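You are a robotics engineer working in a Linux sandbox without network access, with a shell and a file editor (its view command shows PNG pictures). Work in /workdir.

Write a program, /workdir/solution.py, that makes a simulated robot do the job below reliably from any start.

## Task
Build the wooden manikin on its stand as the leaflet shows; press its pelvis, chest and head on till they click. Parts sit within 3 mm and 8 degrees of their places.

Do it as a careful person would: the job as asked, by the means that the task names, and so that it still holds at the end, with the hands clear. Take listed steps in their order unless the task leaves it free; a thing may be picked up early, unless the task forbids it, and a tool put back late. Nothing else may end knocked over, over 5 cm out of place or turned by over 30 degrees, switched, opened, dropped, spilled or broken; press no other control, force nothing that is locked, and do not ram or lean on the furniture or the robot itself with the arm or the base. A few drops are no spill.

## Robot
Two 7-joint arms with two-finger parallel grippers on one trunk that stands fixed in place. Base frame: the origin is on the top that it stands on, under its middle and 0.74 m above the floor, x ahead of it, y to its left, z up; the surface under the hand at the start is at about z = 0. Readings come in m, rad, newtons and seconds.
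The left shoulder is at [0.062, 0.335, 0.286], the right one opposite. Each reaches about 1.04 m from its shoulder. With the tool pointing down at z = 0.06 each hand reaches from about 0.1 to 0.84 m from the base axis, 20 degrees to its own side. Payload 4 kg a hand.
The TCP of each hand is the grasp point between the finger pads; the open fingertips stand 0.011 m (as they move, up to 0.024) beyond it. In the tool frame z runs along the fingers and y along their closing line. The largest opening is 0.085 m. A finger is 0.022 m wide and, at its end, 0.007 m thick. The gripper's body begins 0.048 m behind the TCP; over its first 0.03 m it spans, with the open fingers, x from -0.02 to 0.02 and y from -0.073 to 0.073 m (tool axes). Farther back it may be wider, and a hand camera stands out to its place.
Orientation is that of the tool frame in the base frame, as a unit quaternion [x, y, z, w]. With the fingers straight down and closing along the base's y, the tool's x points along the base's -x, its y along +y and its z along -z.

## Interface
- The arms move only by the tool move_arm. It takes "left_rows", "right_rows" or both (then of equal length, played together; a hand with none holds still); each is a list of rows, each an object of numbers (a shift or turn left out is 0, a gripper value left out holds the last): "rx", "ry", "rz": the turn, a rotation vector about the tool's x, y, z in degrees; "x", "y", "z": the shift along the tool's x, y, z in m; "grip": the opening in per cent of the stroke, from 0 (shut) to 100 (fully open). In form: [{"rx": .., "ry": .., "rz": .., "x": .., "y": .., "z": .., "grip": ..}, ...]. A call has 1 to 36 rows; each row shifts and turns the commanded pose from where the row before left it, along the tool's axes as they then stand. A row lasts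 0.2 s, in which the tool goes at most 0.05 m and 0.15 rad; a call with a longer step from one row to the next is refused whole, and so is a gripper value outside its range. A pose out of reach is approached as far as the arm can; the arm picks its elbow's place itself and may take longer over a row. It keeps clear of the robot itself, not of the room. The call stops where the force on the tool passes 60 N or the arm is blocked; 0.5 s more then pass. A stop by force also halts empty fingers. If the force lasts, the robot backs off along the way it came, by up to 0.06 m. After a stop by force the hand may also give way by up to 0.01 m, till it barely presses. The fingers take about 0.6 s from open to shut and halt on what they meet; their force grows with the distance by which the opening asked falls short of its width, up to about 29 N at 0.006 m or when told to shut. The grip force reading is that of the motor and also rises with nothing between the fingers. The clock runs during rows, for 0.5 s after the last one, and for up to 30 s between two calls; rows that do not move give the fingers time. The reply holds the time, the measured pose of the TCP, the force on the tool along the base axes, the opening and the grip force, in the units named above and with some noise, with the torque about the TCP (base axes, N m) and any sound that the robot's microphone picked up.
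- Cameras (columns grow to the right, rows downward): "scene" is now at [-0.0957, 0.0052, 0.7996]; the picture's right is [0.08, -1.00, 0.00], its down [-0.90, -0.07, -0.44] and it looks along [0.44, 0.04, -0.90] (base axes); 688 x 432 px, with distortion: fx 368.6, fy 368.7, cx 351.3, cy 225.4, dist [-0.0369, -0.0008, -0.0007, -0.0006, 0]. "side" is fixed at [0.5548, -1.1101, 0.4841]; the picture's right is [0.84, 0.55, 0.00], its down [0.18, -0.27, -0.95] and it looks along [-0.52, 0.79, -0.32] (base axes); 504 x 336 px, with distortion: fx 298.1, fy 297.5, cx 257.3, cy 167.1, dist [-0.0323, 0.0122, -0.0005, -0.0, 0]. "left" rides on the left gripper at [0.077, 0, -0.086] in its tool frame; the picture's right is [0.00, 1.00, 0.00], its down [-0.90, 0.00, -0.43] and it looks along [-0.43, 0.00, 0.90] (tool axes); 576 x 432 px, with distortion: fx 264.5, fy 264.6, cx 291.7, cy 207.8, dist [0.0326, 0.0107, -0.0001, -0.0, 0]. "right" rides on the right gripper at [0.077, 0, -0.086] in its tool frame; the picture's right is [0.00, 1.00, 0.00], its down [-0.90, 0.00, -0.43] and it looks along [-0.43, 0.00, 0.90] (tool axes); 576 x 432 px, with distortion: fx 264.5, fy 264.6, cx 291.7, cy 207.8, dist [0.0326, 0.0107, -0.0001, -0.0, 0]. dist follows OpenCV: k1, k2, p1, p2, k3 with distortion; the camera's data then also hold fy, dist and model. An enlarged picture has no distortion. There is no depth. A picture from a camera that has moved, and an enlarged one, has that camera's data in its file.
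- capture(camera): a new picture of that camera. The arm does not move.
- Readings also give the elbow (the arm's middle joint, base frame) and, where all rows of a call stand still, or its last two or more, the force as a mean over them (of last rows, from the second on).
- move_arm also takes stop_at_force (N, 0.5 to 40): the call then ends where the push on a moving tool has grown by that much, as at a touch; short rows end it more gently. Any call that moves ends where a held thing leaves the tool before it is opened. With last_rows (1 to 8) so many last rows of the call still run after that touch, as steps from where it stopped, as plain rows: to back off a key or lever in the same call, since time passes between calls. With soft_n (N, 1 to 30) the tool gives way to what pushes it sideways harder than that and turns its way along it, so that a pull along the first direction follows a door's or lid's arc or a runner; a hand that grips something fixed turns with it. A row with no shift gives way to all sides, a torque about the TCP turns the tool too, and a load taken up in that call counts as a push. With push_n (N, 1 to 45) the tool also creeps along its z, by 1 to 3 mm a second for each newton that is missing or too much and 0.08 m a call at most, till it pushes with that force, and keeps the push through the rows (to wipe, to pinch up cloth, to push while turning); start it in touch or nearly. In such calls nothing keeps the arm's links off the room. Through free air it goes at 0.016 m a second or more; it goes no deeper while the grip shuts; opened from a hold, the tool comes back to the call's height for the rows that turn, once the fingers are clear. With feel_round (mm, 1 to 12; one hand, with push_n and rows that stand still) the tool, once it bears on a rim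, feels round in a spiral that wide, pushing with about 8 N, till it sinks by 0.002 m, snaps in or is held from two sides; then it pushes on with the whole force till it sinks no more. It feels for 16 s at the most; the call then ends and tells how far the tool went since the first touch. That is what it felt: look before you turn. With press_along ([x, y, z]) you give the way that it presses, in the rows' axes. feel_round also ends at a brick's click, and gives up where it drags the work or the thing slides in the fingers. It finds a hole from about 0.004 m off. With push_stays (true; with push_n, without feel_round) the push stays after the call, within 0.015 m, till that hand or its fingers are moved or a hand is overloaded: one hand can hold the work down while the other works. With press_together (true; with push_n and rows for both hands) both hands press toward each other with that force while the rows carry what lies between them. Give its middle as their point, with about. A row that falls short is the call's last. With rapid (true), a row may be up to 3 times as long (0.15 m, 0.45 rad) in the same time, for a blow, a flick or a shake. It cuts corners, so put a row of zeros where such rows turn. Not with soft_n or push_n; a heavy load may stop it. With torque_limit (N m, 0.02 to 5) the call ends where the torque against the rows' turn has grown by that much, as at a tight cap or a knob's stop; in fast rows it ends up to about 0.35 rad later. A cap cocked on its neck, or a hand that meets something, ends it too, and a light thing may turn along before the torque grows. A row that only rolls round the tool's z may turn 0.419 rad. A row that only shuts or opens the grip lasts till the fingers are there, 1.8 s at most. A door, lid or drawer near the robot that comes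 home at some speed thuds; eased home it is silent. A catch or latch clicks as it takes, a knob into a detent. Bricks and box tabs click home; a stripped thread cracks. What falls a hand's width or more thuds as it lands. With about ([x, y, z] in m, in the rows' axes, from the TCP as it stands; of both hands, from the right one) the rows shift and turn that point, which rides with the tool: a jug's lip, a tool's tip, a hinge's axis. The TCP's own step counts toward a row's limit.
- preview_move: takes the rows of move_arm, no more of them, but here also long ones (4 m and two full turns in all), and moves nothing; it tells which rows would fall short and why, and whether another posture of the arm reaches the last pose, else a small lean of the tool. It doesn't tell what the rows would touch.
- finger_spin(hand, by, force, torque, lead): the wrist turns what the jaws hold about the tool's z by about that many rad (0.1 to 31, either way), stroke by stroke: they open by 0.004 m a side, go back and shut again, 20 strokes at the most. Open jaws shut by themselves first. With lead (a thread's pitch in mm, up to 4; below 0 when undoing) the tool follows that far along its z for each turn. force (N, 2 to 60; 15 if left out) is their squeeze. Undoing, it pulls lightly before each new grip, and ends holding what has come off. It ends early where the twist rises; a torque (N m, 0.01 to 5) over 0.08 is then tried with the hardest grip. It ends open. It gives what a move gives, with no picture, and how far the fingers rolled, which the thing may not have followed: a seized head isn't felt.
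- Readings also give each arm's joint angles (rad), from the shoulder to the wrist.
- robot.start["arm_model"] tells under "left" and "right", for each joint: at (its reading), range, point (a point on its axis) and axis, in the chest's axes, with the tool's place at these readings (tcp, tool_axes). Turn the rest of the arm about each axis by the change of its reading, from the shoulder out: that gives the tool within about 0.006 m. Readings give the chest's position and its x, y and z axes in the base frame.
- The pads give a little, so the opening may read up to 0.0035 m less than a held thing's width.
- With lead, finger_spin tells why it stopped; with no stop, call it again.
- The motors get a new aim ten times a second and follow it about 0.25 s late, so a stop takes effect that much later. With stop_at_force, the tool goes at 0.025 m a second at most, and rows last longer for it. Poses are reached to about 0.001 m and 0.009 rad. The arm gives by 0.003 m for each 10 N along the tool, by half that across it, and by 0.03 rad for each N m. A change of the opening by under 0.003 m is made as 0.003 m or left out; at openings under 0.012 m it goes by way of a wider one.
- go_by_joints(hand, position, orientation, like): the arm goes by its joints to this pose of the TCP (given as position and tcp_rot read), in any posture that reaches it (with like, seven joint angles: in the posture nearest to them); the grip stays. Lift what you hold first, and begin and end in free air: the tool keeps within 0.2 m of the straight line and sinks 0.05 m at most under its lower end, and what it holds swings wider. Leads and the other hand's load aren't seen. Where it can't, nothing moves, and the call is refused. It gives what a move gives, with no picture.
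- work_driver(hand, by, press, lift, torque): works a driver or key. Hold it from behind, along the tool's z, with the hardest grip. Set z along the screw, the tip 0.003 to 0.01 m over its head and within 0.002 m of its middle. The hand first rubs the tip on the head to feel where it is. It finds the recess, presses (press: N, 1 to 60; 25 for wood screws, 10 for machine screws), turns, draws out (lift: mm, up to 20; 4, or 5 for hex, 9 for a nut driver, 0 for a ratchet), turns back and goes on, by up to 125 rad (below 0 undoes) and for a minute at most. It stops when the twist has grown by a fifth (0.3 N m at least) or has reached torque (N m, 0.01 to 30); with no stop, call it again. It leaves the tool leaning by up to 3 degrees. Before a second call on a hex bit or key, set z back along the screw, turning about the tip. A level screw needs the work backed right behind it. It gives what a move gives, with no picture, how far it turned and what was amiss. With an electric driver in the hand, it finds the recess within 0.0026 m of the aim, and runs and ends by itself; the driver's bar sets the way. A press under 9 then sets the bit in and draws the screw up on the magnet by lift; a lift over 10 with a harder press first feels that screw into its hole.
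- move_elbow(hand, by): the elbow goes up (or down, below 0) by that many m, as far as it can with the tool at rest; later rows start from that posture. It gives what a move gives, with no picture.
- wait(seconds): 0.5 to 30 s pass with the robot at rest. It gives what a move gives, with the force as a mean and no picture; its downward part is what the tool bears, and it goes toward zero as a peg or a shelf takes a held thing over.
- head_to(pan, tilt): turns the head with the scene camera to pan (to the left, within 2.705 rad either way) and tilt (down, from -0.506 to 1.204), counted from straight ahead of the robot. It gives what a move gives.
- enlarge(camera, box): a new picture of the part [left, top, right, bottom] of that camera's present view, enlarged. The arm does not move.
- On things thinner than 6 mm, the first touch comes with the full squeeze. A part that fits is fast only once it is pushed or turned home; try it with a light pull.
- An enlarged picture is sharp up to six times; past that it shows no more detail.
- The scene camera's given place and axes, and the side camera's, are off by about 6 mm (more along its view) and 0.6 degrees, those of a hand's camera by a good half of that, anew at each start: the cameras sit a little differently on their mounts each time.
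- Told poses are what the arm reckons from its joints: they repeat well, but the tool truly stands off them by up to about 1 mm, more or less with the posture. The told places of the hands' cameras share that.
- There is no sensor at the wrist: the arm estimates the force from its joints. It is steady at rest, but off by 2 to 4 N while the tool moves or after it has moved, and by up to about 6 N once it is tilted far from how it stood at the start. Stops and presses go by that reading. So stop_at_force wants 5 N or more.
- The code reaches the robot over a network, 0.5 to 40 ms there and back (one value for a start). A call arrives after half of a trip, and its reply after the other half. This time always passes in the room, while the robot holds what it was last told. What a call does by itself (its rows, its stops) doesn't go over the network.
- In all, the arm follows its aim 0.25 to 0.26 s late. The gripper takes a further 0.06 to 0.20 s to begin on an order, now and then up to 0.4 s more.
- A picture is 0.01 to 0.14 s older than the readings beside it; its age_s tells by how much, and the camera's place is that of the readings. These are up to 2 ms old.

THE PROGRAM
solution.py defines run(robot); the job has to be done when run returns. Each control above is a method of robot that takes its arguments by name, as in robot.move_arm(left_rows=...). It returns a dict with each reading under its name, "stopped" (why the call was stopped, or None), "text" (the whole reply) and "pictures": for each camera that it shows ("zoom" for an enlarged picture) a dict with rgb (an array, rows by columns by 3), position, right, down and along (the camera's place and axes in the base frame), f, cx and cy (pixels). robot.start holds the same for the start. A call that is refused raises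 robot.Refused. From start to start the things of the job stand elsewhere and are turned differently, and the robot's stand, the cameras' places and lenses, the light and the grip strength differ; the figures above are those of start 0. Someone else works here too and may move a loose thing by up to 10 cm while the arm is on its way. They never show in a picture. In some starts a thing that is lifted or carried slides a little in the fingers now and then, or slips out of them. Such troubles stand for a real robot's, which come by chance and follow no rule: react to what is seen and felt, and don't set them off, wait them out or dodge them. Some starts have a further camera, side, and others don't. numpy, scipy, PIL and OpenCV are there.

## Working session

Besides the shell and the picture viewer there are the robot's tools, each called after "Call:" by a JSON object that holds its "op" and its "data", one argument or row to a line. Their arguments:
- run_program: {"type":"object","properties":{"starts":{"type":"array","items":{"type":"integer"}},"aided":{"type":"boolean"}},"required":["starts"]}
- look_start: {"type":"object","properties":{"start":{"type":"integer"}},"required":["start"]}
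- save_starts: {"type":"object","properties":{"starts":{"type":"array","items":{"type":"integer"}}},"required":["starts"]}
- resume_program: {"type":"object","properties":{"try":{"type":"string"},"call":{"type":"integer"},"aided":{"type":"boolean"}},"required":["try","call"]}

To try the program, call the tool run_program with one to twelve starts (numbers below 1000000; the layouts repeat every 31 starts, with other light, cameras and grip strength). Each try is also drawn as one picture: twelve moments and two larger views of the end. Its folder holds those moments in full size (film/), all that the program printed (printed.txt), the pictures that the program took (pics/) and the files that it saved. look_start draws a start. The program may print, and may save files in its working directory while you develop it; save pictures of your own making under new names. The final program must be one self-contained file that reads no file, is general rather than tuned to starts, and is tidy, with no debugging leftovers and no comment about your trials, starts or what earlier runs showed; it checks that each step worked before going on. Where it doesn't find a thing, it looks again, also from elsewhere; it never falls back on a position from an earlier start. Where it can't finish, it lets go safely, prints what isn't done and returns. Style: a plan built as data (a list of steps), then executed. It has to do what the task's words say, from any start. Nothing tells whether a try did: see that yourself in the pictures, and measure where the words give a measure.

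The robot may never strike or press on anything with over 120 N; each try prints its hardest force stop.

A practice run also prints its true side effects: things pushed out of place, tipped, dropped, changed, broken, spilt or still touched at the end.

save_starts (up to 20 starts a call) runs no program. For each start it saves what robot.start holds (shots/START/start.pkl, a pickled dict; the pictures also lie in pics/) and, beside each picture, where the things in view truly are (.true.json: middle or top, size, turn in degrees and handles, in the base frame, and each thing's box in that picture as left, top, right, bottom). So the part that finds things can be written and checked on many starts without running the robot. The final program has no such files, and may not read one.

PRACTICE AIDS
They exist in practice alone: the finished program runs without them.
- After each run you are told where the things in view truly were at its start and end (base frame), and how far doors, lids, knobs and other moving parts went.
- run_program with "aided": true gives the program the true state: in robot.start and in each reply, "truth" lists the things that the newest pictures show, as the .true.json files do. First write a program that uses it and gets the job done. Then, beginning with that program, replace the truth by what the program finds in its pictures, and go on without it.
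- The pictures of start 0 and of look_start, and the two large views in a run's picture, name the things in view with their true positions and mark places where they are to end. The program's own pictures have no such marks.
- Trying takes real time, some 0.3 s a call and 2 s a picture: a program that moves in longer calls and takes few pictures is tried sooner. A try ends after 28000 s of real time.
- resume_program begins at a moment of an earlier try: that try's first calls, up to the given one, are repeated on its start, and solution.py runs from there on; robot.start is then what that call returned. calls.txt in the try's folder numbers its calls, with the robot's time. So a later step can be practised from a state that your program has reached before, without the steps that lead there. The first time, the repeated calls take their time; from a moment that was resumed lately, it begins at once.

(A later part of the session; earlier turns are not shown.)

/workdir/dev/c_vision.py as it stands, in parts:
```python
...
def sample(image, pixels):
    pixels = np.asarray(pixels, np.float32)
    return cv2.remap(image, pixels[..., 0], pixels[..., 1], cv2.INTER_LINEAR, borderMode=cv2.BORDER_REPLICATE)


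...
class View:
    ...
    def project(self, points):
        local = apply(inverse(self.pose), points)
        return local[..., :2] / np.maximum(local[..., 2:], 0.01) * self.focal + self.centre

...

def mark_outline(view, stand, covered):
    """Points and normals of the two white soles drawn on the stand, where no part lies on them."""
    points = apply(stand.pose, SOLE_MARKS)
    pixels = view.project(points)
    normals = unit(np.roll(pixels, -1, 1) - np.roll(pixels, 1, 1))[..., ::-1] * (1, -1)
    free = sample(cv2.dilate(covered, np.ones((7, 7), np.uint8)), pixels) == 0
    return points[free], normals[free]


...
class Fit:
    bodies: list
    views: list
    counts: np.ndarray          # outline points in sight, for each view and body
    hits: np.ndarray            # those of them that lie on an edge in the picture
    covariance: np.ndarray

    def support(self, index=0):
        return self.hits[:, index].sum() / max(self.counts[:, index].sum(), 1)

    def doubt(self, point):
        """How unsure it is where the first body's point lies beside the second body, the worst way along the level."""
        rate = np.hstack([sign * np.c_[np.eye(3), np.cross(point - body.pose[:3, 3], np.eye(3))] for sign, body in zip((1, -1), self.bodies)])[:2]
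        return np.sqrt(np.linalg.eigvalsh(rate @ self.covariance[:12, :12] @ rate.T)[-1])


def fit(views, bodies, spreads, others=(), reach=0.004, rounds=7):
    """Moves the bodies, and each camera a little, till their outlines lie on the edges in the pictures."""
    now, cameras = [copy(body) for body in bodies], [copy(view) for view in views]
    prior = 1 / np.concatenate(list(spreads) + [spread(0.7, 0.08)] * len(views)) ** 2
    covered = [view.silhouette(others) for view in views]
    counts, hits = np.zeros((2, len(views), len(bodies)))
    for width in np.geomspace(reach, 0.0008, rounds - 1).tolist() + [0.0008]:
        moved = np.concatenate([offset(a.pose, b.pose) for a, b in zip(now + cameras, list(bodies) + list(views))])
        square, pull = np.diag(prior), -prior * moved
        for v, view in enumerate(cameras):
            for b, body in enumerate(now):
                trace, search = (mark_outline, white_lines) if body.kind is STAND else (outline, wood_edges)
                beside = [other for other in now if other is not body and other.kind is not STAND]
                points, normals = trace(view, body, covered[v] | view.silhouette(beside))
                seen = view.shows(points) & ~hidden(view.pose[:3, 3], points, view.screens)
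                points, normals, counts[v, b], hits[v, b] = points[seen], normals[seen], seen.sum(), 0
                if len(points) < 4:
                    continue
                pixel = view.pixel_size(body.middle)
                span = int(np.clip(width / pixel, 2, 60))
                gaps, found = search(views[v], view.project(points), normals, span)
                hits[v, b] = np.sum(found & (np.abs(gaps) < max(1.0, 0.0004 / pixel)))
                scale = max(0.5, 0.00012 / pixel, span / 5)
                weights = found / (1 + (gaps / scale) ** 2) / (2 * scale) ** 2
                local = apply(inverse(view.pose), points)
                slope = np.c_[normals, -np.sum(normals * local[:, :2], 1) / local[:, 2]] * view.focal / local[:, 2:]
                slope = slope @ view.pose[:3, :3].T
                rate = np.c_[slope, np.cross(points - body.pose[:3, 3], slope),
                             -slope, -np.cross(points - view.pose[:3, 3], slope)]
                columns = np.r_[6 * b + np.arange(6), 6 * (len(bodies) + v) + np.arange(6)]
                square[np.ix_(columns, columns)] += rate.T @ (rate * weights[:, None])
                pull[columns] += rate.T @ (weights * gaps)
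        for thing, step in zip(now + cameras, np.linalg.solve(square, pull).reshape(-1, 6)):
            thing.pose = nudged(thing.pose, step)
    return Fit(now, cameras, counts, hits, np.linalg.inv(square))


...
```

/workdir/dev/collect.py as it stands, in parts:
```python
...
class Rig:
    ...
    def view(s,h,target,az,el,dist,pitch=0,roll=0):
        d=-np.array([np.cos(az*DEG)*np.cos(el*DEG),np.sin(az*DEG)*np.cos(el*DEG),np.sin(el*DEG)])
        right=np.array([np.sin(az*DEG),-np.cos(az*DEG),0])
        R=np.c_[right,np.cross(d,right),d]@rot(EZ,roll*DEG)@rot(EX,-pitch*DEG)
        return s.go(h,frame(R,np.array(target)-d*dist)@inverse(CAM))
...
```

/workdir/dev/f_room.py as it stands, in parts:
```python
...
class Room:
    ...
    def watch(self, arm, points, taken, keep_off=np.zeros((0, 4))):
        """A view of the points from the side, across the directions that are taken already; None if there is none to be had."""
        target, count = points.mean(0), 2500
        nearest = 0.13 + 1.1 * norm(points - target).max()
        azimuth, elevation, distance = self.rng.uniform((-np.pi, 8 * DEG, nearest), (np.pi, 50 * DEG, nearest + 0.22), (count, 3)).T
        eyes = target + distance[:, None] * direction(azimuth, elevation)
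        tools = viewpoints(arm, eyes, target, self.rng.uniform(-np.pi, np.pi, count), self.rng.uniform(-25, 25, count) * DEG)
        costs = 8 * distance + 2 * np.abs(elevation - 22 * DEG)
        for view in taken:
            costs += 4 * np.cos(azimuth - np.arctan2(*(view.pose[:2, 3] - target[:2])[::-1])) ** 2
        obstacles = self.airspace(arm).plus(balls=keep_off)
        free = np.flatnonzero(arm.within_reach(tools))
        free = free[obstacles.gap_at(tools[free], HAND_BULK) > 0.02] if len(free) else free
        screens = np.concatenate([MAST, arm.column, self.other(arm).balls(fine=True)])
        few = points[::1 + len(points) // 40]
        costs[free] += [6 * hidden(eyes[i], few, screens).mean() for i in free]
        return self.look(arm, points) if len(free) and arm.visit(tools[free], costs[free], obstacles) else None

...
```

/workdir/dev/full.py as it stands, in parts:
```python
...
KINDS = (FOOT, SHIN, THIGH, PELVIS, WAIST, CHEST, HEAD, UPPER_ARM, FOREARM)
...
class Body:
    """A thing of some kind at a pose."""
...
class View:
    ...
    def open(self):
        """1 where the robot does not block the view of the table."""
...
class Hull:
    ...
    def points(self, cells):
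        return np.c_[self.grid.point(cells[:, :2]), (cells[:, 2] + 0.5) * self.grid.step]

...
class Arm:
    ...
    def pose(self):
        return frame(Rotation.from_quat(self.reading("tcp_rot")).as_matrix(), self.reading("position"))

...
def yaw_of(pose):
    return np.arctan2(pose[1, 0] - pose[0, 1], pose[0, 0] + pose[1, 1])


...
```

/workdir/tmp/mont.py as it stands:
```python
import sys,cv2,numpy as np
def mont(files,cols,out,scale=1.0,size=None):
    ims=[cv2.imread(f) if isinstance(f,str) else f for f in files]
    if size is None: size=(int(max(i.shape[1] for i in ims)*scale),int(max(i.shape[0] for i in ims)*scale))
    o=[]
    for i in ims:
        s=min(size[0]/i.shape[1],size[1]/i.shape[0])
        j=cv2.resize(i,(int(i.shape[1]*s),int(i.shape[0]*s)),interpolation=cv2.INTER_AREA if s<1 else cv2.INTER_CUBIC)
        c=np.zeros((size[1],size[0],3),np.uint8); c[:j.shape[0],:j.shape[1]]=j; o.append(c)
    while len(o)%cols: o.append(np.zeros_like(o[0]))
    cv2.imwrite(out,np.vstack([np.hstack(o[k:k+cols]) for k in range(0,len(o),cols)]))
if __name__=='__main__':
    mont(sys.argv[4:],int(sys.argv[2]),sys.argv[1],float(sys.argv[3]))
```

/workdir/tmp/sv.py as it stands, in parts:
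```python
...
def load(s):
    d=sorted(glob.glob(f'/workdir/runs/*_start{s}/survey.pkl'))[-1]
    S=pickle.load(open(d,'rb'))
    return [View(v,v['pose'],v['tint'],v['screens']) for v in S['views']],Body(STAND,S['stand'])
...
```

View /workdir/tmp/m.png

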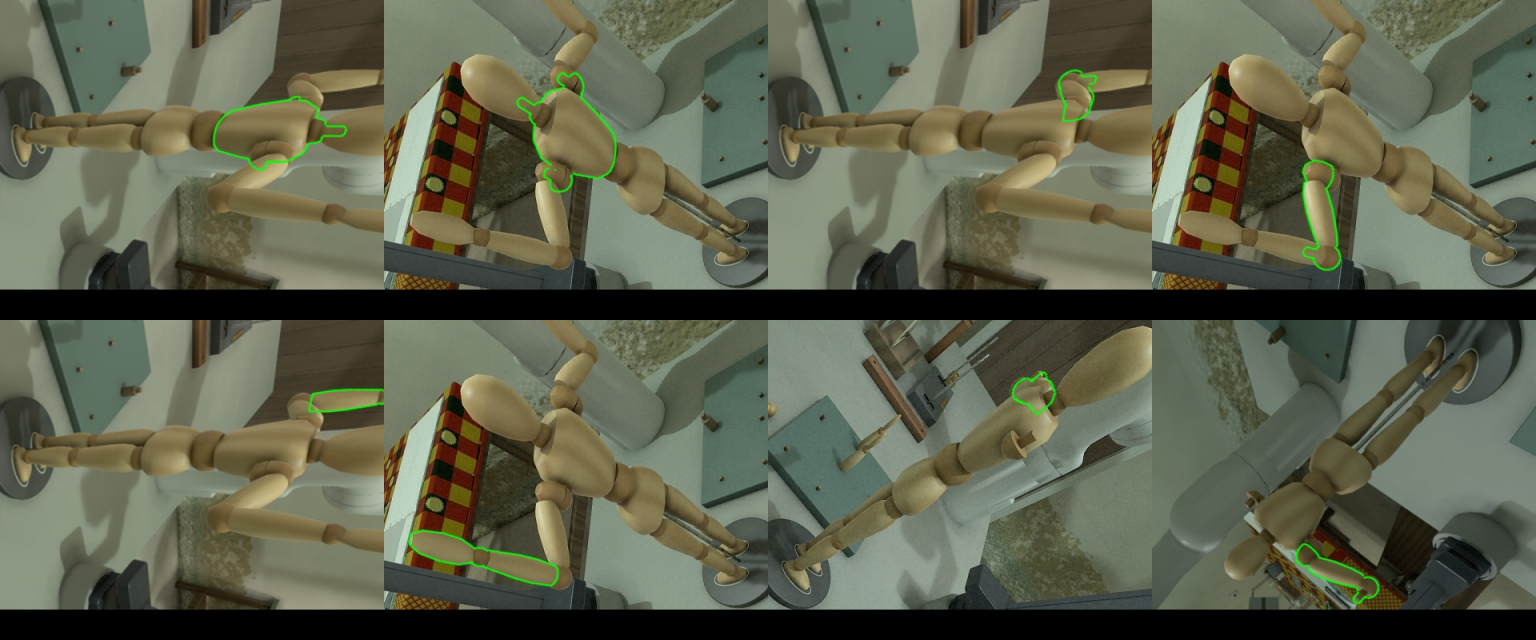

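View /workdir/tmp/m2.png

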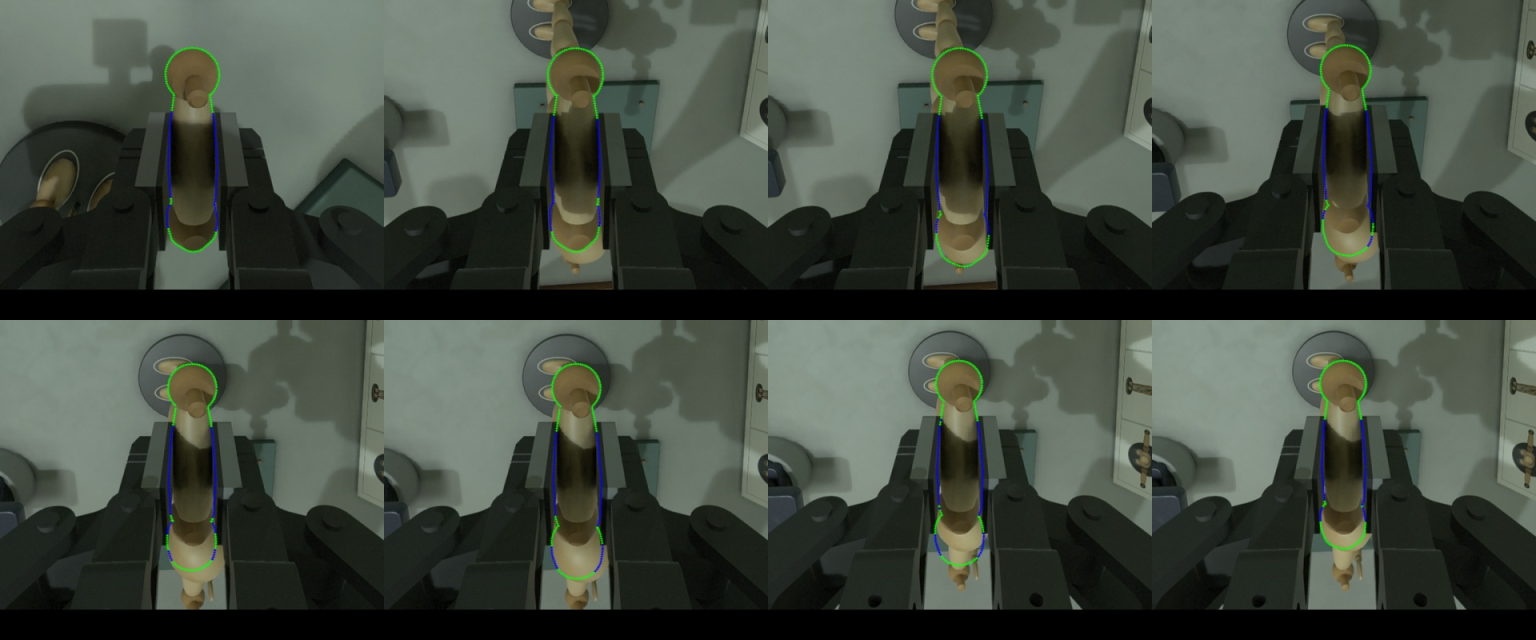

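```bash
cd /workdir; L(){ grep -v "joints allow" runs/$1/log.txt | awk -v a=$2 -v b=$3 '{c=substr($2,2)+0; if(c>=a && c<=b) print}' | cut -c1-${4:-200}; }; L 015_start6 70 97; echo ...; L 015_start6 365 392; echo ...; L 015_start6 820 846; echo ...; L 015_start6 930 1030 | grep -v "check_load \(left\|right\)\|settle \|sight "
```

```text
   94 c84   found 14 of 14 views 16 []
   94 c84   put put on the left foot
   94 c84    choose put on the left foot 
   95 c84    pick G(left foot@[313.83 275.13  30.19] w5.7 gap10.7 cost2.2 z[-0.38  0.03 -0.92] rise14)
  100 c90     fit1 pick foot d[ 0.2 -0.4  0.5] r[0.  0.1 0.2] 132/134,137/138 
  101 c92       > move_arm left {'stop_at_force': 8} None [] pos [323.  282.7  62. ] F [ 3.1 -0.5 -1.5]
  102 c95     check_load left
  102 c96      fit2 check_load foot d[-0.2 -0.2 -0.6] r[-0.4 -0.9  0.3] 90/91 
  103 c96    seat left put on the left foot 
  103 c96     bring left 
  103 c96      !! Trouble the foot cannot be brought to its place as it is held
  103 c96   PRINT Trouble at 'put on the left foot': the foot cannot be brought to its place as it is held.
  103 c96   recover
  103 c96    free_hands
  103 c96     put_aside left
  103 c96      check_load left
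  103 c97       fit3 check_load foot d[-0.1 -0.  -0.1] r[-0.   0.1 -0. ] 90/91 
  103 c97      set_down left 
  103 c97       bring left 
...
  280 c365     fit38 measure shin d[ 0.4 -0.2  0. ] r[ 0.1  0.2 -0.5] 73/78,33/43 | foot d[ 0.1 -0.   0.4] r[ 0.1  0.4 -0. ] 94/112,41/52 doubt 0.248
  280 c366     height_left 0.6 exact [250.77 159.32  85.83]
  280 c366    let_go right 0.0347
  281 c370    fit39 measure shin d[ 0.4 -0.2 -0. ] r[0.2 0.9 0.8] 166/180,46/61 | foot d[ 0.8 -0.2 -0. ] r[0.3 0.2 0.2] 93/112,66/82 doubt 0.329
  283 c373  put put on the left thigh
  283 c373   choose put on the left thigh 
  283 c373   pick G(left thigh@[282.74 394.32  50.31] w23.5 gap28.5 cost0.6 z[-0.62  0.33 -0.71] rise17)
  289 c382    fit40 pick thigh d[0.9 0.2 0.3] r[-0.3 -0.  -0.6] 197/202,167/213 
  289 c384      > move_arm left {'stop_at_force': 8} None [] pos [292.4 389.5  61.5] F [ 2.5 -3.  -2. ]
  291 c387    check_load left
  291 c388     fit41 check_load thigh d[-0.4 -0.5  0.4] r[ 0.  -0.4  0.9] 122/151 
  291 c388   seat left put on the left thigh 
  291 c388    bring left 
  292 c390     check_load left
  293 c391      fit42 check_load thigh d[ 0.2 -0.  -0.3] r[ 0.2 -0.8  0.1] 142/154 
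  293 c392    thread left put on the left thigh 
  293 c392     sight left put on the left thigh
  316 c392      !! Trouble the thigh and its peg cannot be seen well enough
  316 c392  PRINT Trouble at 'put on the left thigh': the thigh and its peg cannot be seen well enough.
  316 c392  recover
  316 c392   free_hands
...
  637 c822    fit110 measure upper arm d[-0.1  0.2 -1.9] r[ 2.6  0.2 -0.4] 49/51,85/85 | chest d[ 0.2 -0.3 -0.2] r[-0.2  0.1  0.1] 138/144,125/129 doubt 0.207
  638 c824  put put on the right upper arm
  638 c824   choose put on the right upper arm 
  638 c824   pick G(right upper arm@[135.75  92.88   6.04] w16.1 gap30.1 cost2.0 z[-0.19  0.04 -0.98] rise16)
  643 c831    fit111 pick upper arm d[ 1.8 -1.7  1.2] r[-0.1  0.6  0.2] 194/205,199/202 
  644 c833      > move_arm right {'stop_at_force': 8} None [] pos [135.6  92.8  29.1] F [-0.4 -0.6  1.4]
  645 c836    check_load right
  646 c837     fit112 check_load upper arm d[ 0.5  0.1 -0.4] r[ 0.3 -0.5  0.1] 120/122 
  646 c837   seat right put on the right upper arm 
  646 c837    bring right 
  649 c840     check_load right
  649 c841      fit113 check_load upper arm d[ 0.5 -0.  -0.8] r[-0.2  1.5  0.2] 50/118 
  649 c841      fit114 check_load upper arm d[ 2.3  0.1 -3.8] r[1.2 5.3 0.5] 65/127 
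  650 c841     SLID upper arm [0.01 1.36 5.41] [ 1.26 -9.71  0.32]
  651 c844     check_load right
  651 c845      fit115 check_load upper arm d[ 0.4 -0.1 -0.5] r[-1.8  0.3 -0.4] 58/122 
  651 c845      fit116 check_load upper arm d[ 1.7 -0.1 -3.3] r[-1.4  6.7 -0.7] 60/113 
  652 c845     SLID upper arm [-0.24  1.34  4.68] [-1.52 -8.28 -0.48]
  652 c846     !! Trouble the upper arm cannot be brought to its place as it is held
  652 c846  PRINT Trouble at 'put on the right upper arm': the upper arm cannot be brought to its place as it is held.
  652 c846  recover
  652 c846   free_hands
  652 c846    put_aside right
  652 c846     check_load right
...
  727 c931  put put on the left forearm
  727 c931   choose put on the left forearm 
  727 c931   pick G(left forearm@[ 279.96 -123.1    51.16] w14.7 gap19.7 cost0.5 z[-0.02 -0.09 -1.  ] rise17)
  730 c938    fit140 pick forearm d[1.5 0.4 0.9] r[-0.1  0.  -0.1] 107/110,107/124 
  731 c940      > move_arm left {'stop_at_force': 8} None [] pos [ 281.7 -121.4   47.2] F [ 1.5 -1.7  0.6]
  733 c944     fit141 check_load forearm d[ 0.1 -0.5 -0.8] r[-0.5 -0.   0. ] 81/110 
  733 c944   seat left put on the left forearm 
  733 c944    bring left 
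  734 c947      fit142 check_load forearm d[ 1.3  0.  -0.3] r[-1.  -0.9 -0.4] 31/100 
  735 c947      fit143 check_load forearm d[-0.1  0.2 -0.7] r[ 2.   2.  -1.4] 32/90 
  735 c948    thread left put on the left forearm 
  741 c952      fit144 measure forearm d[ 0.7  0.3 -0.6] r[-0.2 -0.4 -0.7] 11/25,16/16 | upper arm d[ 0.4  0.2 -0.3] r[0.1 0.  0.2] 13/14,21/21 doubt 1.426
  748 c956      fit145 measure forearm d[ 0.9 -0.1 -0.3] r[-0.9 -0.1 -1. ] 10/26,21/23,13/13 | upper arm d[ 0.4  0.2 -0.5] r[ 0.8 -0.   0.7] 12/14,80/200,21/21 doubt 0.668
  752 c960      fit146 measure forearm d[ 0.5 -0.8 -0.1] r[ 0.3 -0.1 -0.5] 11/21,21/23,45/45,14/14 | upper arm d[ 0.4 -0.  -0.3] r[1.1 0.1 0.2] 12/13,75/201,177/182,20/20 doubt 0.223
  754 c966     settled in 1 miss [ 0.04 -0.22  0.08] rot [-0.05 -0.03 -0.11] exact [247.79  44.94 287.91]
  754 c967       > move_arm left {'stop_at_force': 6} None [] pos [249.1  46.3 283.2] F [ 2.8 -1.4  0.6]
  755 c969     fit147 measure forearm d[-0.3 -0.1  0.5] r[ 0.2 -0.2 -0. ] 15/16,28/31 | upper arm d[ 0.  -0.   0.3] r[ 0.1  0.1 -0. ] 13/13,123/130 doubt 0.647
  755 c970     height_left 6.8 exact [247.65  45.04 282.6 ]
  756 c971       > move_arm left {'stop_at_force': 6} None [] pos [249.1  46.4 278.1] F [ 1.  -2.7  1.4]
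  757 c973     fit148 measure forearm d[-0.4 -0.2  0.6] r[ 0.3 -0.3 -0.1] 16/17,26/28 | upper arm d[ 0.2 -0.  -0.1] r[ 0.8  0.  -0.2] 11/11,115/127 doubt 0.735
  757 c974     height_left 2.5 exact [247.84  45.   277.54]
  757 c974    let_go left 0.0294
  759 c978    fit149 measure forearm d[-0.2 -0.6  0.3] r[ 0.7 -0.1  1.2] 40/46,129/144 | upper arm d[ 0.1 -0.   0.4] r[ 0.4 -0.1 -0.6] 34/37,138/145 doubt 0.229
  760 c981  put put on the right forearm
  760 c981   choose put on the right forearm 
  760 c981   pick G(left forearm@[279.7  -52.79  51.32] w14.7 gap19.7 cost0.5 z[ 0.04  0.03 -1.  ] rise17)
  763 c988    fit150 pick forearm d[ 1.5 -0.3  1. ] r[ 0.1  0.  -0.3] 122/129,127/143 
  763 c990      > move_arm left {'stop_at_force': 8} None [] pos [282.2 -52.   55.2] F [ 1.  -0.5  0.9]
  765 c994     fit151 check_load forearm d[-0.6 -0.4  0.5] r[-0.2  0.2  2.3] 45/98 
  765 c994     fit152 check_load forearm d[-2.4 -0.4 -0.5] r[-0.3  1.1  0.4] 49/93 
  765 c994    SLID forearm [ 2.05  1.17 -3.35] [-0.3   1.09  0.4 ]
  765 c994   seat left put on the right forearm 
  765 c994    bring left 
  768 c998      fit153 check_load forearm d[ 0.1 -0.4 -0.3] r[-0.5 -0.5  0.5] 42/84 
  768 c999    thread left put on the right forearm 
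  772 c1003     fit154 measure forearm d[-1.5 -1.9  4.3] r[ 1.  -1.1  1.1] 53/68,28/55 | upper arm d[-0.2  0.2 -0. ] r[ 0.   0.4 -0.1] 39/52,179/180 doubt 0.247
  777 c1007     fit155 measure forearm d[-1.1 -1.8  4.1] r[ 0.6 -1.   0.2] 54/68,37/37,30/59 | upper arm d[-0.  -0.1 -0.3] r[ 0.2  0.6 -0. ] 39/51,124/188,177/181 doubt 0.179
  780 c1015    settled in 2 miss [-0.09 -0.1  -0.01] rot [-0.06 -0.11 -0.02] exact [250.42 236.41 295.59]
  780 c1016      > move_arm left {'stop_at_force': 6} None [] pos [251.3 237.3 290.5] F [-0.2 -2.1  1.3]
  781 c1018    fit156 measure forearm d[-0.1  0.   0.2] r[-0.2  0.1  0.2] 26/54,21/22 | upper arm d[-0.1 -0.1  0.2] r[-0.   0.3 -0.1] 172/174,100/160 doubt 0.201
  781 c1019    height_left 6.3 exact [249.66 236.08 289.88]
  782 c1020      > move_arm left {'stop_at_force': 6} None [] pos [251.5 236.4 286.7] F [-0.8 -1.4  0.6]
  783 c1022    fit157 measure forearm d[-0.4 -0.4  0.1] r[ 0.7 -0.4 -0.1] 19/51,16/17 | upper arm d[-0.2 -0.4 -0. ] r[-0.3  0.3  0. ] 167/171,92/155 doubt 0.209
  783 c1023    height_left 2.6 exact [250.36 235.33 286.01]
  783 c1023   let_go left 0.0294
  785 c1027   fit158 measure forearm d[ 0.1  0.1 -0.1] r[-0.7 -0.  -3.2] 76/76,151/152 | upper arm d[-0.3  0.1  0.1] r[-0.4  0.5 -0.2] 178/180,91/156 doubt 0.134
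  786 c1030 inspect
```

```bash
cd /workdir; R=runs/015_start6/fits; python tmp/mont.py tmp/m.png 2 0.8 $R/140.jpg $R/150.jpg $R/141.jpg $R/151.jpg $R/149.jpg $R/158.jpg; tail -c 1500 runs/015_start6/printed.txt; grep -v "joints allow" runs/015_start6/log.txt | awk '{c=substr($2,2)+0; if(c>=1030 && c<=1040) print}' | cut -c1-150 | head -20
```

```text
  786 c1030 inspect
  791 c1038  fit159 inspect foot d[-1.7  0.1 -0.3] r[-0.2 -0.4 -1. ] 26/26,37/39 
  791 c1038  fit160 inspect foot d[-1.2 -0.1 -0.2] r[-0.2 -0.9 -1. ] 10/10,27/38 
  791 c1038  fit161 inspect shin d[-0.9  0.2 -1.3] r[0.1 0.2 0. ] 23/23,57/59 
  791 c1038  fit162 inspect shin d[-1.6  0.3  0.1] r[-0.2 -0.4  0. ] 19/22,56/57 
  791 c1038  fit163 inspect thigh d[-1.8  0.2 -0.7] r[-0.2 -0.3  0.1] 23/23,59/61 
  791 c1038  fit164 inspect thigh d[-1.3  0.3  0.1] r[-0.1 -0.5 -0.1] 33/35,53/57 
  791 c1038  fit165 inspect pelvis d[-1.  -0.2 -0.3] r[ 0.5  0.4 -0.3] 44/49,32/50 
  792 c1038  fit166 inspect waist d[-1.3  0.8 -0.2] r[-0.3 -0.5 -0.2] 18/23,4/14 
  792 c1038  fit167 inspect chest d[-1.2  0.4 -0.7] r[ 0.2 -0.3 -0.3] 16/36,56/90 
  792 c1038  fit168 inspect head d[-0.3  0.4  0.2] r[ 0.4 -0.5  0.2] 0/7,50/61 
  792 c1038  fit169 inspect upper arm d[-0.1 -0.2 -0.3] r[-0.6  0.3 -0.4] 0/0,22/74 
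  792 c1038  fit170 inspect upper arm d[-0.7  0.3 -0.4] r[-0.7  0.4  0.7] 17/20,56/57 
  792 c1038  fit171 inspect forearm d[-1.3  0.3 -0.8] r[-0.3 -0.6 -0.2] 1/21,69/106 
  792 c1038  fit172 inspect forearm d[-1.3  1.  -0.8] r[-0.3 -0.3 -0.5] 11/59,83/86 
  792 c1038  !! Trouble not in place: upper arm, forearm
  792 c1038 PRINT Trouble at 'look the figure over': not in place: upper arm, forearm.
  792 c1038 recover
  792 c1038  free_hands
  792 c1038  inspect
```

View /workdir/tmp/m.png

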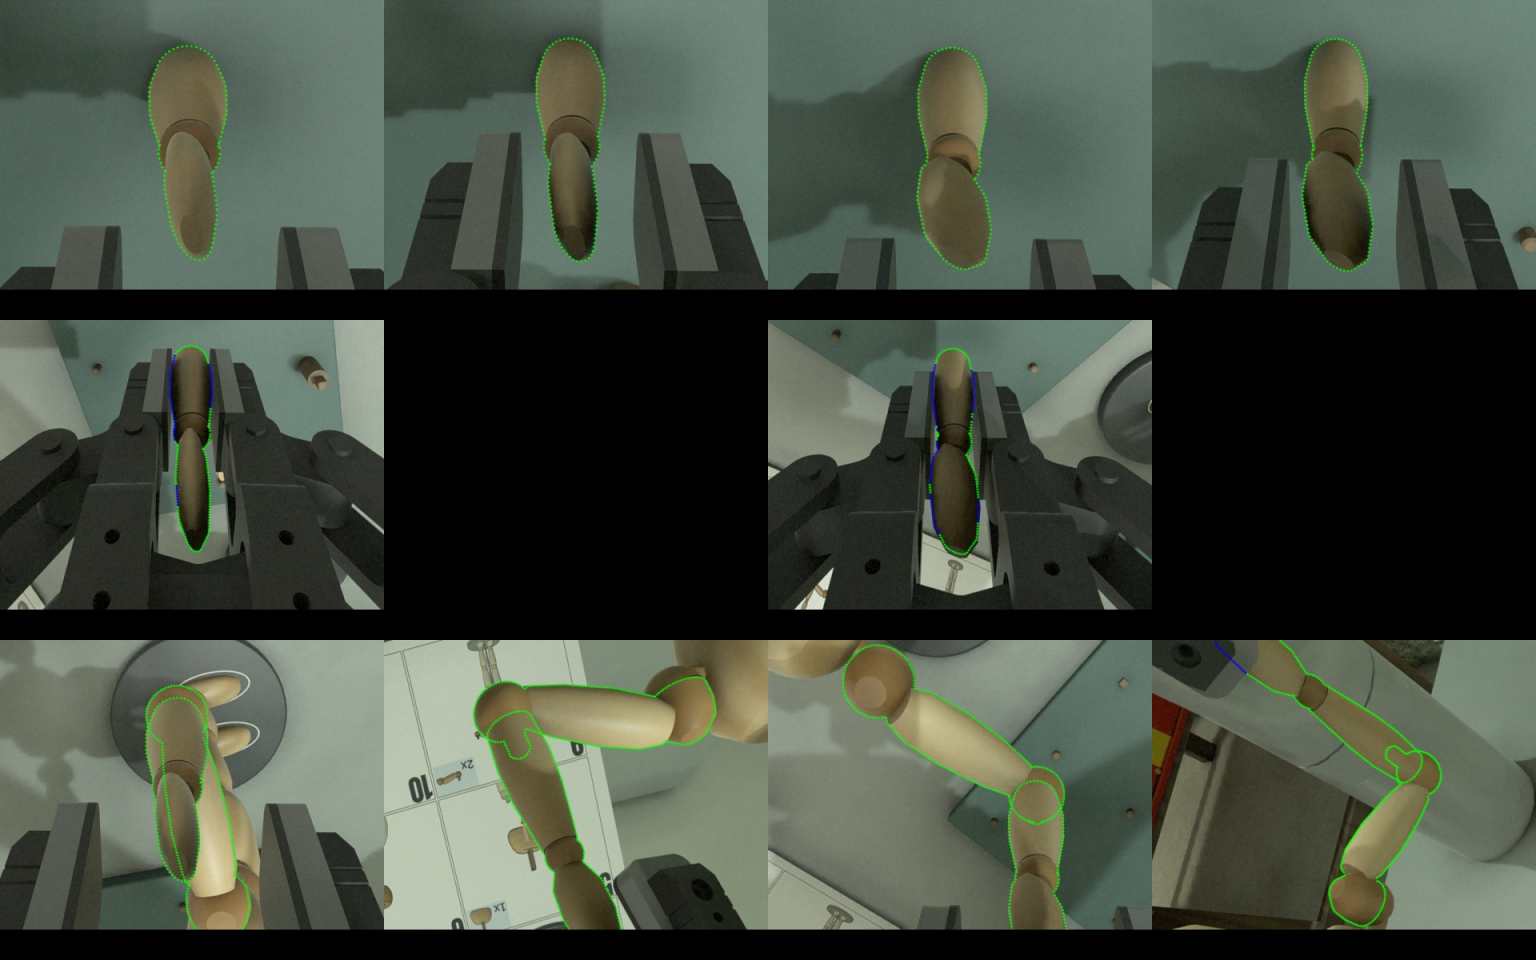

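View /workdir/runs/015_start6/film.png

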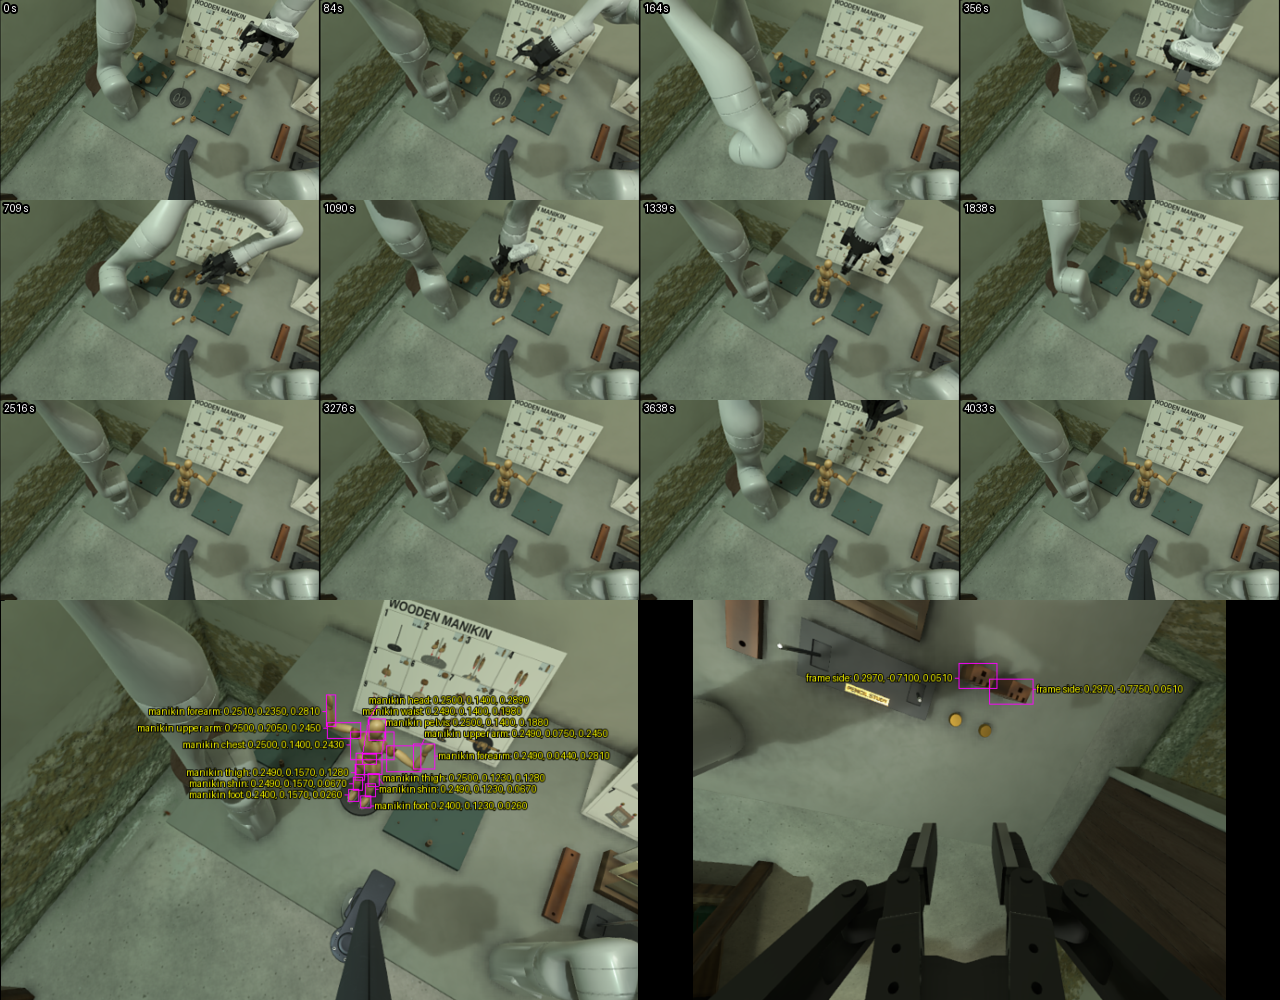

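```bash
cd /workdir; ls shots | head -30; ls shots/6 shots/6/pics; python - <<'E'
import pickle,json,glob,sys,numpy as np
sys.path.insert(0,'dev')
import full as F
for s in (2,3,4,5,6,7):
    d=pickle.load(open(f'runs/015_start{s}/sv1.pkl','rb'))
    for k,p in d['loose']:
        if F.KINDS[k].name=='forearm': print(s,np.round(F.Body(F.KINDS[k],p).middle,3),'yaw',round(np.degrees(F.yaw_of(p)),1),'up',np.round(p[2,2],2))
    seen=set()
    for f in glob.glob(f'shots/{s}/**/*.true.json',recursive=True):
        t=json.load(open(f))
        for o in (t if isinstance(t,list) else t.get('things',t)):
            if 'forearm' in str(o.get('name')):
                r=str({a:b for a,b in o.items() if a not in('box','name')})
                if r not in seen: seen.add(r); print('   true',r)
E
```

```text
0
1
10
11
12
13
14
15
2
3
4
5
6
7
8
9
shots/6:
pics
start.pkl

shots/6/pics:
000_left.json
000_left.png
000_left.true.json
000_right.json
000_right.png
000_right.true.json
000_scene.json
000_scene.png
000_scene.true.json
000_side.json
000_side.png
000_side.true.json
2 [ 0.238 -0.314  0.052] yaw 93.2 up 1.0
2 [ 0.236 -0.244  0.052] yaw 93.1 up 1.0
   true {'centre': [0.236, -0.244, 0.052], 'size': [0.015, 0.015, 0.076], 'yaw': -88.0, 'tilt': 0, 'foot_top_z': [0.014, 0.09]}
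   true {'centre': [0.238, -0.314, 0.052], 'size': [0.015, 0.015, 0.076], 'yaw': -88.0, 'tilt': 0, 'foot_top_z': [0.014, 0.09]}
3 [0.272 0.226 0.051] yaw 95.9 up 1.0
3 [0.265 0.296 0.052] yaw 96.4 up 1.0
   true {'centre': [0.265, 0.296, 0.052], 'size': [0.015, 0.015, 0.076], 'yaw': -84.0, 'tilt': 0, 'foot_top_z': [0.014, 0.09]}
   true {'centre': [0.272, 0.226, 0.052], 'size': [0.015, 0.015, 0.076], 'yaw': -84.0, 'tilt': 0, 'foot_top_z': [0.014, 0.09]}
4 [ 0.281 -0.123  0.052] yaw 90.6 up 1.0
4 [ 0.281 -0.053  0.052] yaw 90.8 up 1.0
   true {'centre': [0.281, -0.053, 0.052], 'size': [0.015, 0.015, 0.076], 'yaw': -90.0, 'tilt': 0, 'foot_top_z': [0.014, 0.09]}
   true {'centre': [0.281, -0.123, 0.052], 'size': [0.015, 0.015, 0.076], 'yaw': -90.0, 'tilt': 0, 'foot_top_z': [0.014, 0.09]}
5 [ 0.31  -0.15   0.052] yaw 102.0 up 1.0
5 [ 0.324 -0.219  0.051] yaw 102.5 up 1.0
   true {'centre': [0.309, -0.15, 0.052], 'size': [0.015, 0.015, 0.076], 'yaw': -78.0, 'tilt': 0, 'foot_top_z': [0.014, 0.09]}
   true {'centre': [0.323, -0.219, 0.052], 'size': [0.015, 0.015, 0.076], 'yaw': -78.0, 'tilt': 0, 'foot_top_z': [0.014, 0.09]}
6 [ 0.28  -0.123  0.052] yaw 90.9 up 1.0
6 [ 0.28  -0.053  0.052] yaw 89.8 up 1.0
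   true {'centre': [0.281, -0.053, 0.052], 'size': [0.015, 0.015, 0.076], 'yaw': -90.0, 'tilt': 0, 'foot_top_z': [0.014, 0.09]}
   true {'centre': [0.281, -0.123, 0.052], 'size': [0.015, 0.015, 0.076], 'yaw': -90.0, 'tilt': 0, 'foot_top_z': [0.014, 0.09]}
7 [ 0.293 -0.236  0.051] yaw 91.6 up 1.0
7 [ 0.292 -0.166  0.051] yaw 91.7 up 1.0
   true {'centre': [0.292, -0.166, 0.052], 'size': [0.015, 0.015, 0.076], 'yaw': -89.0, 'tilt': 0, 'foot_top_z': [0.014, 0.09]}
   true {'centre': [0.293, -0.236, 0.052], 'size': [0.015, 0.015, 0.076], 'yaw': -89.0, 'tilt': 0, 'foot_top_z': [0.014, 0.09]}
```

```bash
cd /workdir; ls runs/015_start6/film; python - <<'E'
import cv2,glob,numpy as np
fs=sorted(glob.glob('runs/015_start6/film/*'))
ims=[cv2.imread(f) for f in fs]
print([i.shape for i in ims])
out=[cv2.resize(i[130:260,340:480],None,fx=2.6,fy=2.6,interpolation=cv2.INTER_CUBIC) for i in ims[7:12]]
cv2.imwrite('tmp/m.png',np.hstack(out))
E
```

```text
00_0s.png
01_84s.png
02_164s.png
03_356s.png
04_709s.png
05_1090s.png
06_1339s.png
07_1838s.png
08_2516s.png
09_3276s.png
10_3638s.png
11_4033s.png
[(400, 640, 3), (400, 640, 3), (400, 640, 3), (400, 640, 3), (400, 640, 3), (400, 640, 3), (400, 640, 3), (400, 640, 3), (400, 640, 3), (400, 640, 3), (400, 640, 3), (400, 640, 3)]
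```

View /workdir/tmp/m.png

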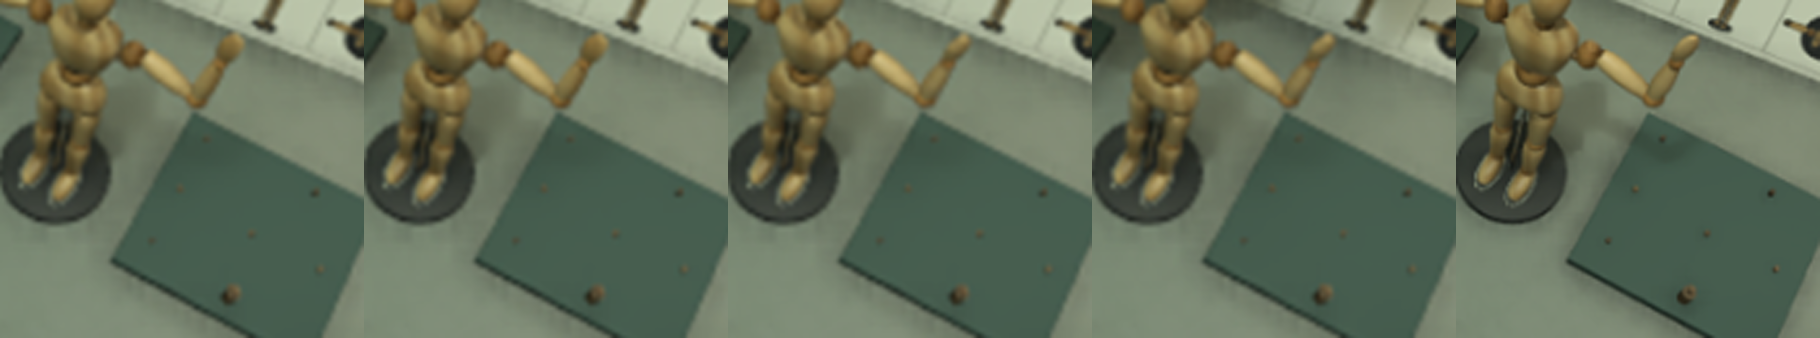

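```bash
cd /workdir; grep -v "joints allow" runs/015_start7/log.txt | grep -n "head" | grep -v inspect | cut -c1-200 | head -40
```

```text
285:  461 c685  put put on the head
286:  461 c685   choose put on the head 
287:  461 c685   pick G(left head@[292.41 395.28  11.9 ] w29.2 gap43.2 cost0.9 z[-0.48  0.16 -0.86] rise18)
288:  464 c692    fit89 pick head d[ 0.1 -0.9  0.9] r[-1.4  1.8  0.4] 116/132,105/123 
291:  467 c698     fit90 check_load head d[-1.   0.2 -0.8] r[ 0.3  4.  -0.6] 27/82 
292:  467 c698   seat left put on the head 
296:  469 c699  PRINT Trouble at 'put on the head': the left arm was stopped on its way: stopped (left hand): the held thing left the tool; the commanded pose is now the measured one.
312:  500 c736  put put on the head
313:  500 c736   choose put on the head 
314:  500 c736   pick G(right head@[315.38 271.08  28.76] w29.2 gap43.2 cost0.8 z[ 0.24  0.43 -0.87] rise18)
315:  510 c745    fit101 pick head d[0.9 0.3 0.2] r[ 1.5  0.2 -0. ] 116/128,91/123 
318:  512 c751     fit102 check_load head d[-0.4  0.1  0.1] r[-0.3  1.  -0. ] 59/80 
319:  512 c751   seat right put on the head 
322:  515 c755      fit103 check_load head d[-0.2  0.2 -0.2] r[0.2 0.6 0.1] 39/81 
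323:  515 c755      fit104 check_load head d[ 1.2  0.2 -0.1] r[2.  0.3 0.5] 46/88 
324:  515 c755     SLID head [-3.39  2.96  1.13] [ 1.7  50.25  1.33]
326:  517 c759      fit105 check_load head d[ 0.5  0.1 -0.2] r[-0.3 -0.9  0.3] 24/87 
327:  517 c759      fit106 check_load head d[-1.  -0.2  0. ] r[-1.3 -5.9 -0.7] 65/80 
328:  517 c759     SLID head [ 1.95 -0.54  0.3 ] [ -1.42 -20.87  -0.55]
330:  519 c763      fit107 check_load head d[-0.4  0.2 -0.3] r[ 0.3 -1.4  0.1] 77/81 
331:  519 c764    thread right put on the head 
332:  519 c764     sight right put on the head
333:  522 c767      fit108 measure head d[-0.3  0.1  1.8] r[-0.8 -1.3 -0. ] 7/90,36/43 | chest d[ 0.5 -0.1  0.4] r[0.  0.2 0.2] 277/281,98/99 doubt 1.188
334:  525 c771      fit109 measure head d[ 0.4 -0.1  0.1] r[-0.3 -2.1 -0.2] 1/95,42/106,30/40 | chest d[ 0.4 -0.2  0.4] r[0.1 0.  0.1] 278/280,281/296,100/101 doubt 0.642
335:  530 c774      fit110 measure head d[ 0.4 -0.1  0.1] r[-0.9 -2.9 -0.3] 1/95,42/105,24/121,32/40 | chest d[ 0.4 -0.2  0.3] r[0.1 0.1 0.1] 277/280,281/296,134/192,100/101 doubt 0.546
336:  530 c774      !! Trouble the head and its peg cannot be seen well enough
337:  530 c774  PRINT Trouble at 'put on the head': the head and its peg cannot be seen well enough.
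342:  537 c778      fit111 check_load head d[-0.1  0.  -0.2] r[-0.3 -0.4 -0.2] 77/80 
346:  544 c781        fit112 check_load head d[ 0.1  0.1 -0.2] r[ 0.1 -0.1  0.5] 57/82 
349:  547 c788      fit113 set_down head d[ 0.4  4.9 -0. ] r[-0.  -0.1 -1. ] 22/118,20/117 
350:  547 c788      !! Trouble the head did not stay as it was set down
351:  547 c788  PRINT Trouble at 'put on the head': the head did not stay as it was set down.
367:  583 c824  put put on the head
368:  583 c824   choose put on the head 
369:  583 c824   pick G(left head@[301.57 374.1   13.52] w29.1 gap38.1 cost0.7 z[-0.31 -0.6  -0.73] rise18)
370:  587 c830    fit124 pick head d[ 0.5 -0.6  0.6] r[ 1.1 -0.7 -0.5] 104/129,78/120 
373:  590 c836     fit125 check_load head d[ 0.4  0.1 -0.2] r[ 0.2 -0.5 -0.1] 89/98 
374:  590 c836   seat left put on the head 
377:  593 c839      fit126 check_load head d[ 0.1  0.  -0.1] r[-0.1 -0.3  0.2] 65/98 
378:  594 c840    thread left put on the head 
```

```bash
cd /workdir; cp -r dev tmp/dev_v15; python - <<'E'
import re
def sub(path,a,b,n=1):
    s=open(path).read(); assert s.count(a)>=1,(path,a); assert n==0 or s.count(a)==n,(path,a,s.count(a)); open(path,'w').write(s.replace(a,b))
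V='dev/c_vision.py'
sub(V,'''def mark_outline(view''','''def veiled(view, pixels, normals):
    """Where an edge could not show: the wood goes on behind it, or it lies in deep shade."""
    probes = pixels[:, None] + np.array([-4, 4, 7])[:, None] * normals[:, None]
    wood, light = sample(view.wood, probes), sample(view.light, probes)
    return (wood[:, 0] > 0.4) & (wood[:, 1:].max(1) > 0.4) | (light[:, 0] < np.log(48))


def mark_outline(view''')
sub(V,'''    covariance: np.ndarray

    def support(self, index=0):
        return self.hits[:, index].sum() / max(self.counts[:, index].sum(), 1)
''','''    misses: np.ndarray          # those that don't, though an edge would show there
    covariance: np.ndarray

    def support(self, index=0):
        """The share of a body's outline that the pictures bear out."""
        return self.hits[:, index].sum() / max(self.counts[:, index].sum(), 1)

    def accord(self, index=0):
        """The same, as far as the pictures can tell; it tends to a half where they tell little."""
        return (self.hits[:, index].sum() + 6) / (self.hits[:, index].sum() + self.misses[:, index].sum() + 12)
''')
sub(V,'counts, hits = np.zeros((2, len(views), len(bodies)))','counts, hits, misses = np.zeros((3, len(views), len(bodies)))')
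sub(V,'''points, normals, counts[v, b], hits[v, b] = points[seen], normals[seen], seen.sum(), 0
''','''points, normals = points[seen], normals[seen]
                counts[v, b], hits[v, b], misses[v, b] = len(points), 0, 0
''')
sub(V,'''                gaps, found = search(views[v], view.project(points), normals, span)
                hits[v, b] = np.sum(found & (np.abs(gaps) < max(1.0, 0.0004 / pixel)))
''','''                pixels = view.project(points)
                gaps, found = search(views[v], pixels, normals, span)
                met = found & (np.abs(gaps) < max(1.0, 0.0004 / pixel))
                hits[v, b], misses[v, b] = met.sum(), np.sum(~met & ~veiled(views[v], pixels, normals))
''')
sub(V,'return Fit(now, cameras, counts, hits, np.linalg.inv(square))','return Fit(now, cameras, counts, hits, misses, np.linalg.inv(square))')
sub('dev/f_room.py','''            costs += 4 * np.cos(azimuth - np.arctan2(*(view.pose[:2, 3] - target[:2])[::-1])) ** 2
''','''            alike = np.cos(azimuth - np.arctan2(*(view.pose[:2, 3] - target[:2])[::-1])) ** 2
            costs += 3 * alike + 2 * alike ** 4
''')
E
sed -n 1,12p runs/015_start6/calls.txt | cut -c1-250; sed -n 391,393p runs/015_start6/calls.txt | cut -c1-400; ls runs/015_start6/pics | head -5; du -sh runs; df -h . | tail -1
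```

```text
1 1.1 s move_arm
2 1.9 s move_arm
3 4.9 s go_by_joints
4 7.8 s go_by_joints
5 14.0 s go_by_joints
6 14.0 s enlarge
7 14.1 s enlarge
8 18.3 s go_by_joints
9 22.3 s go_by_joints
10 26.1 s go_by_joints
11 29.6 s go_by_joints
12 29.6 s enlarge
391 686.2 s enlarge
392 687.8 s move_arm
393 708.9 s move_arm
000_left.json
000_left.png
000_right.json
000_right.png
000_scene.json
4.0G	runs
/dev/vda        252G  5.4G   76G   7% /
```

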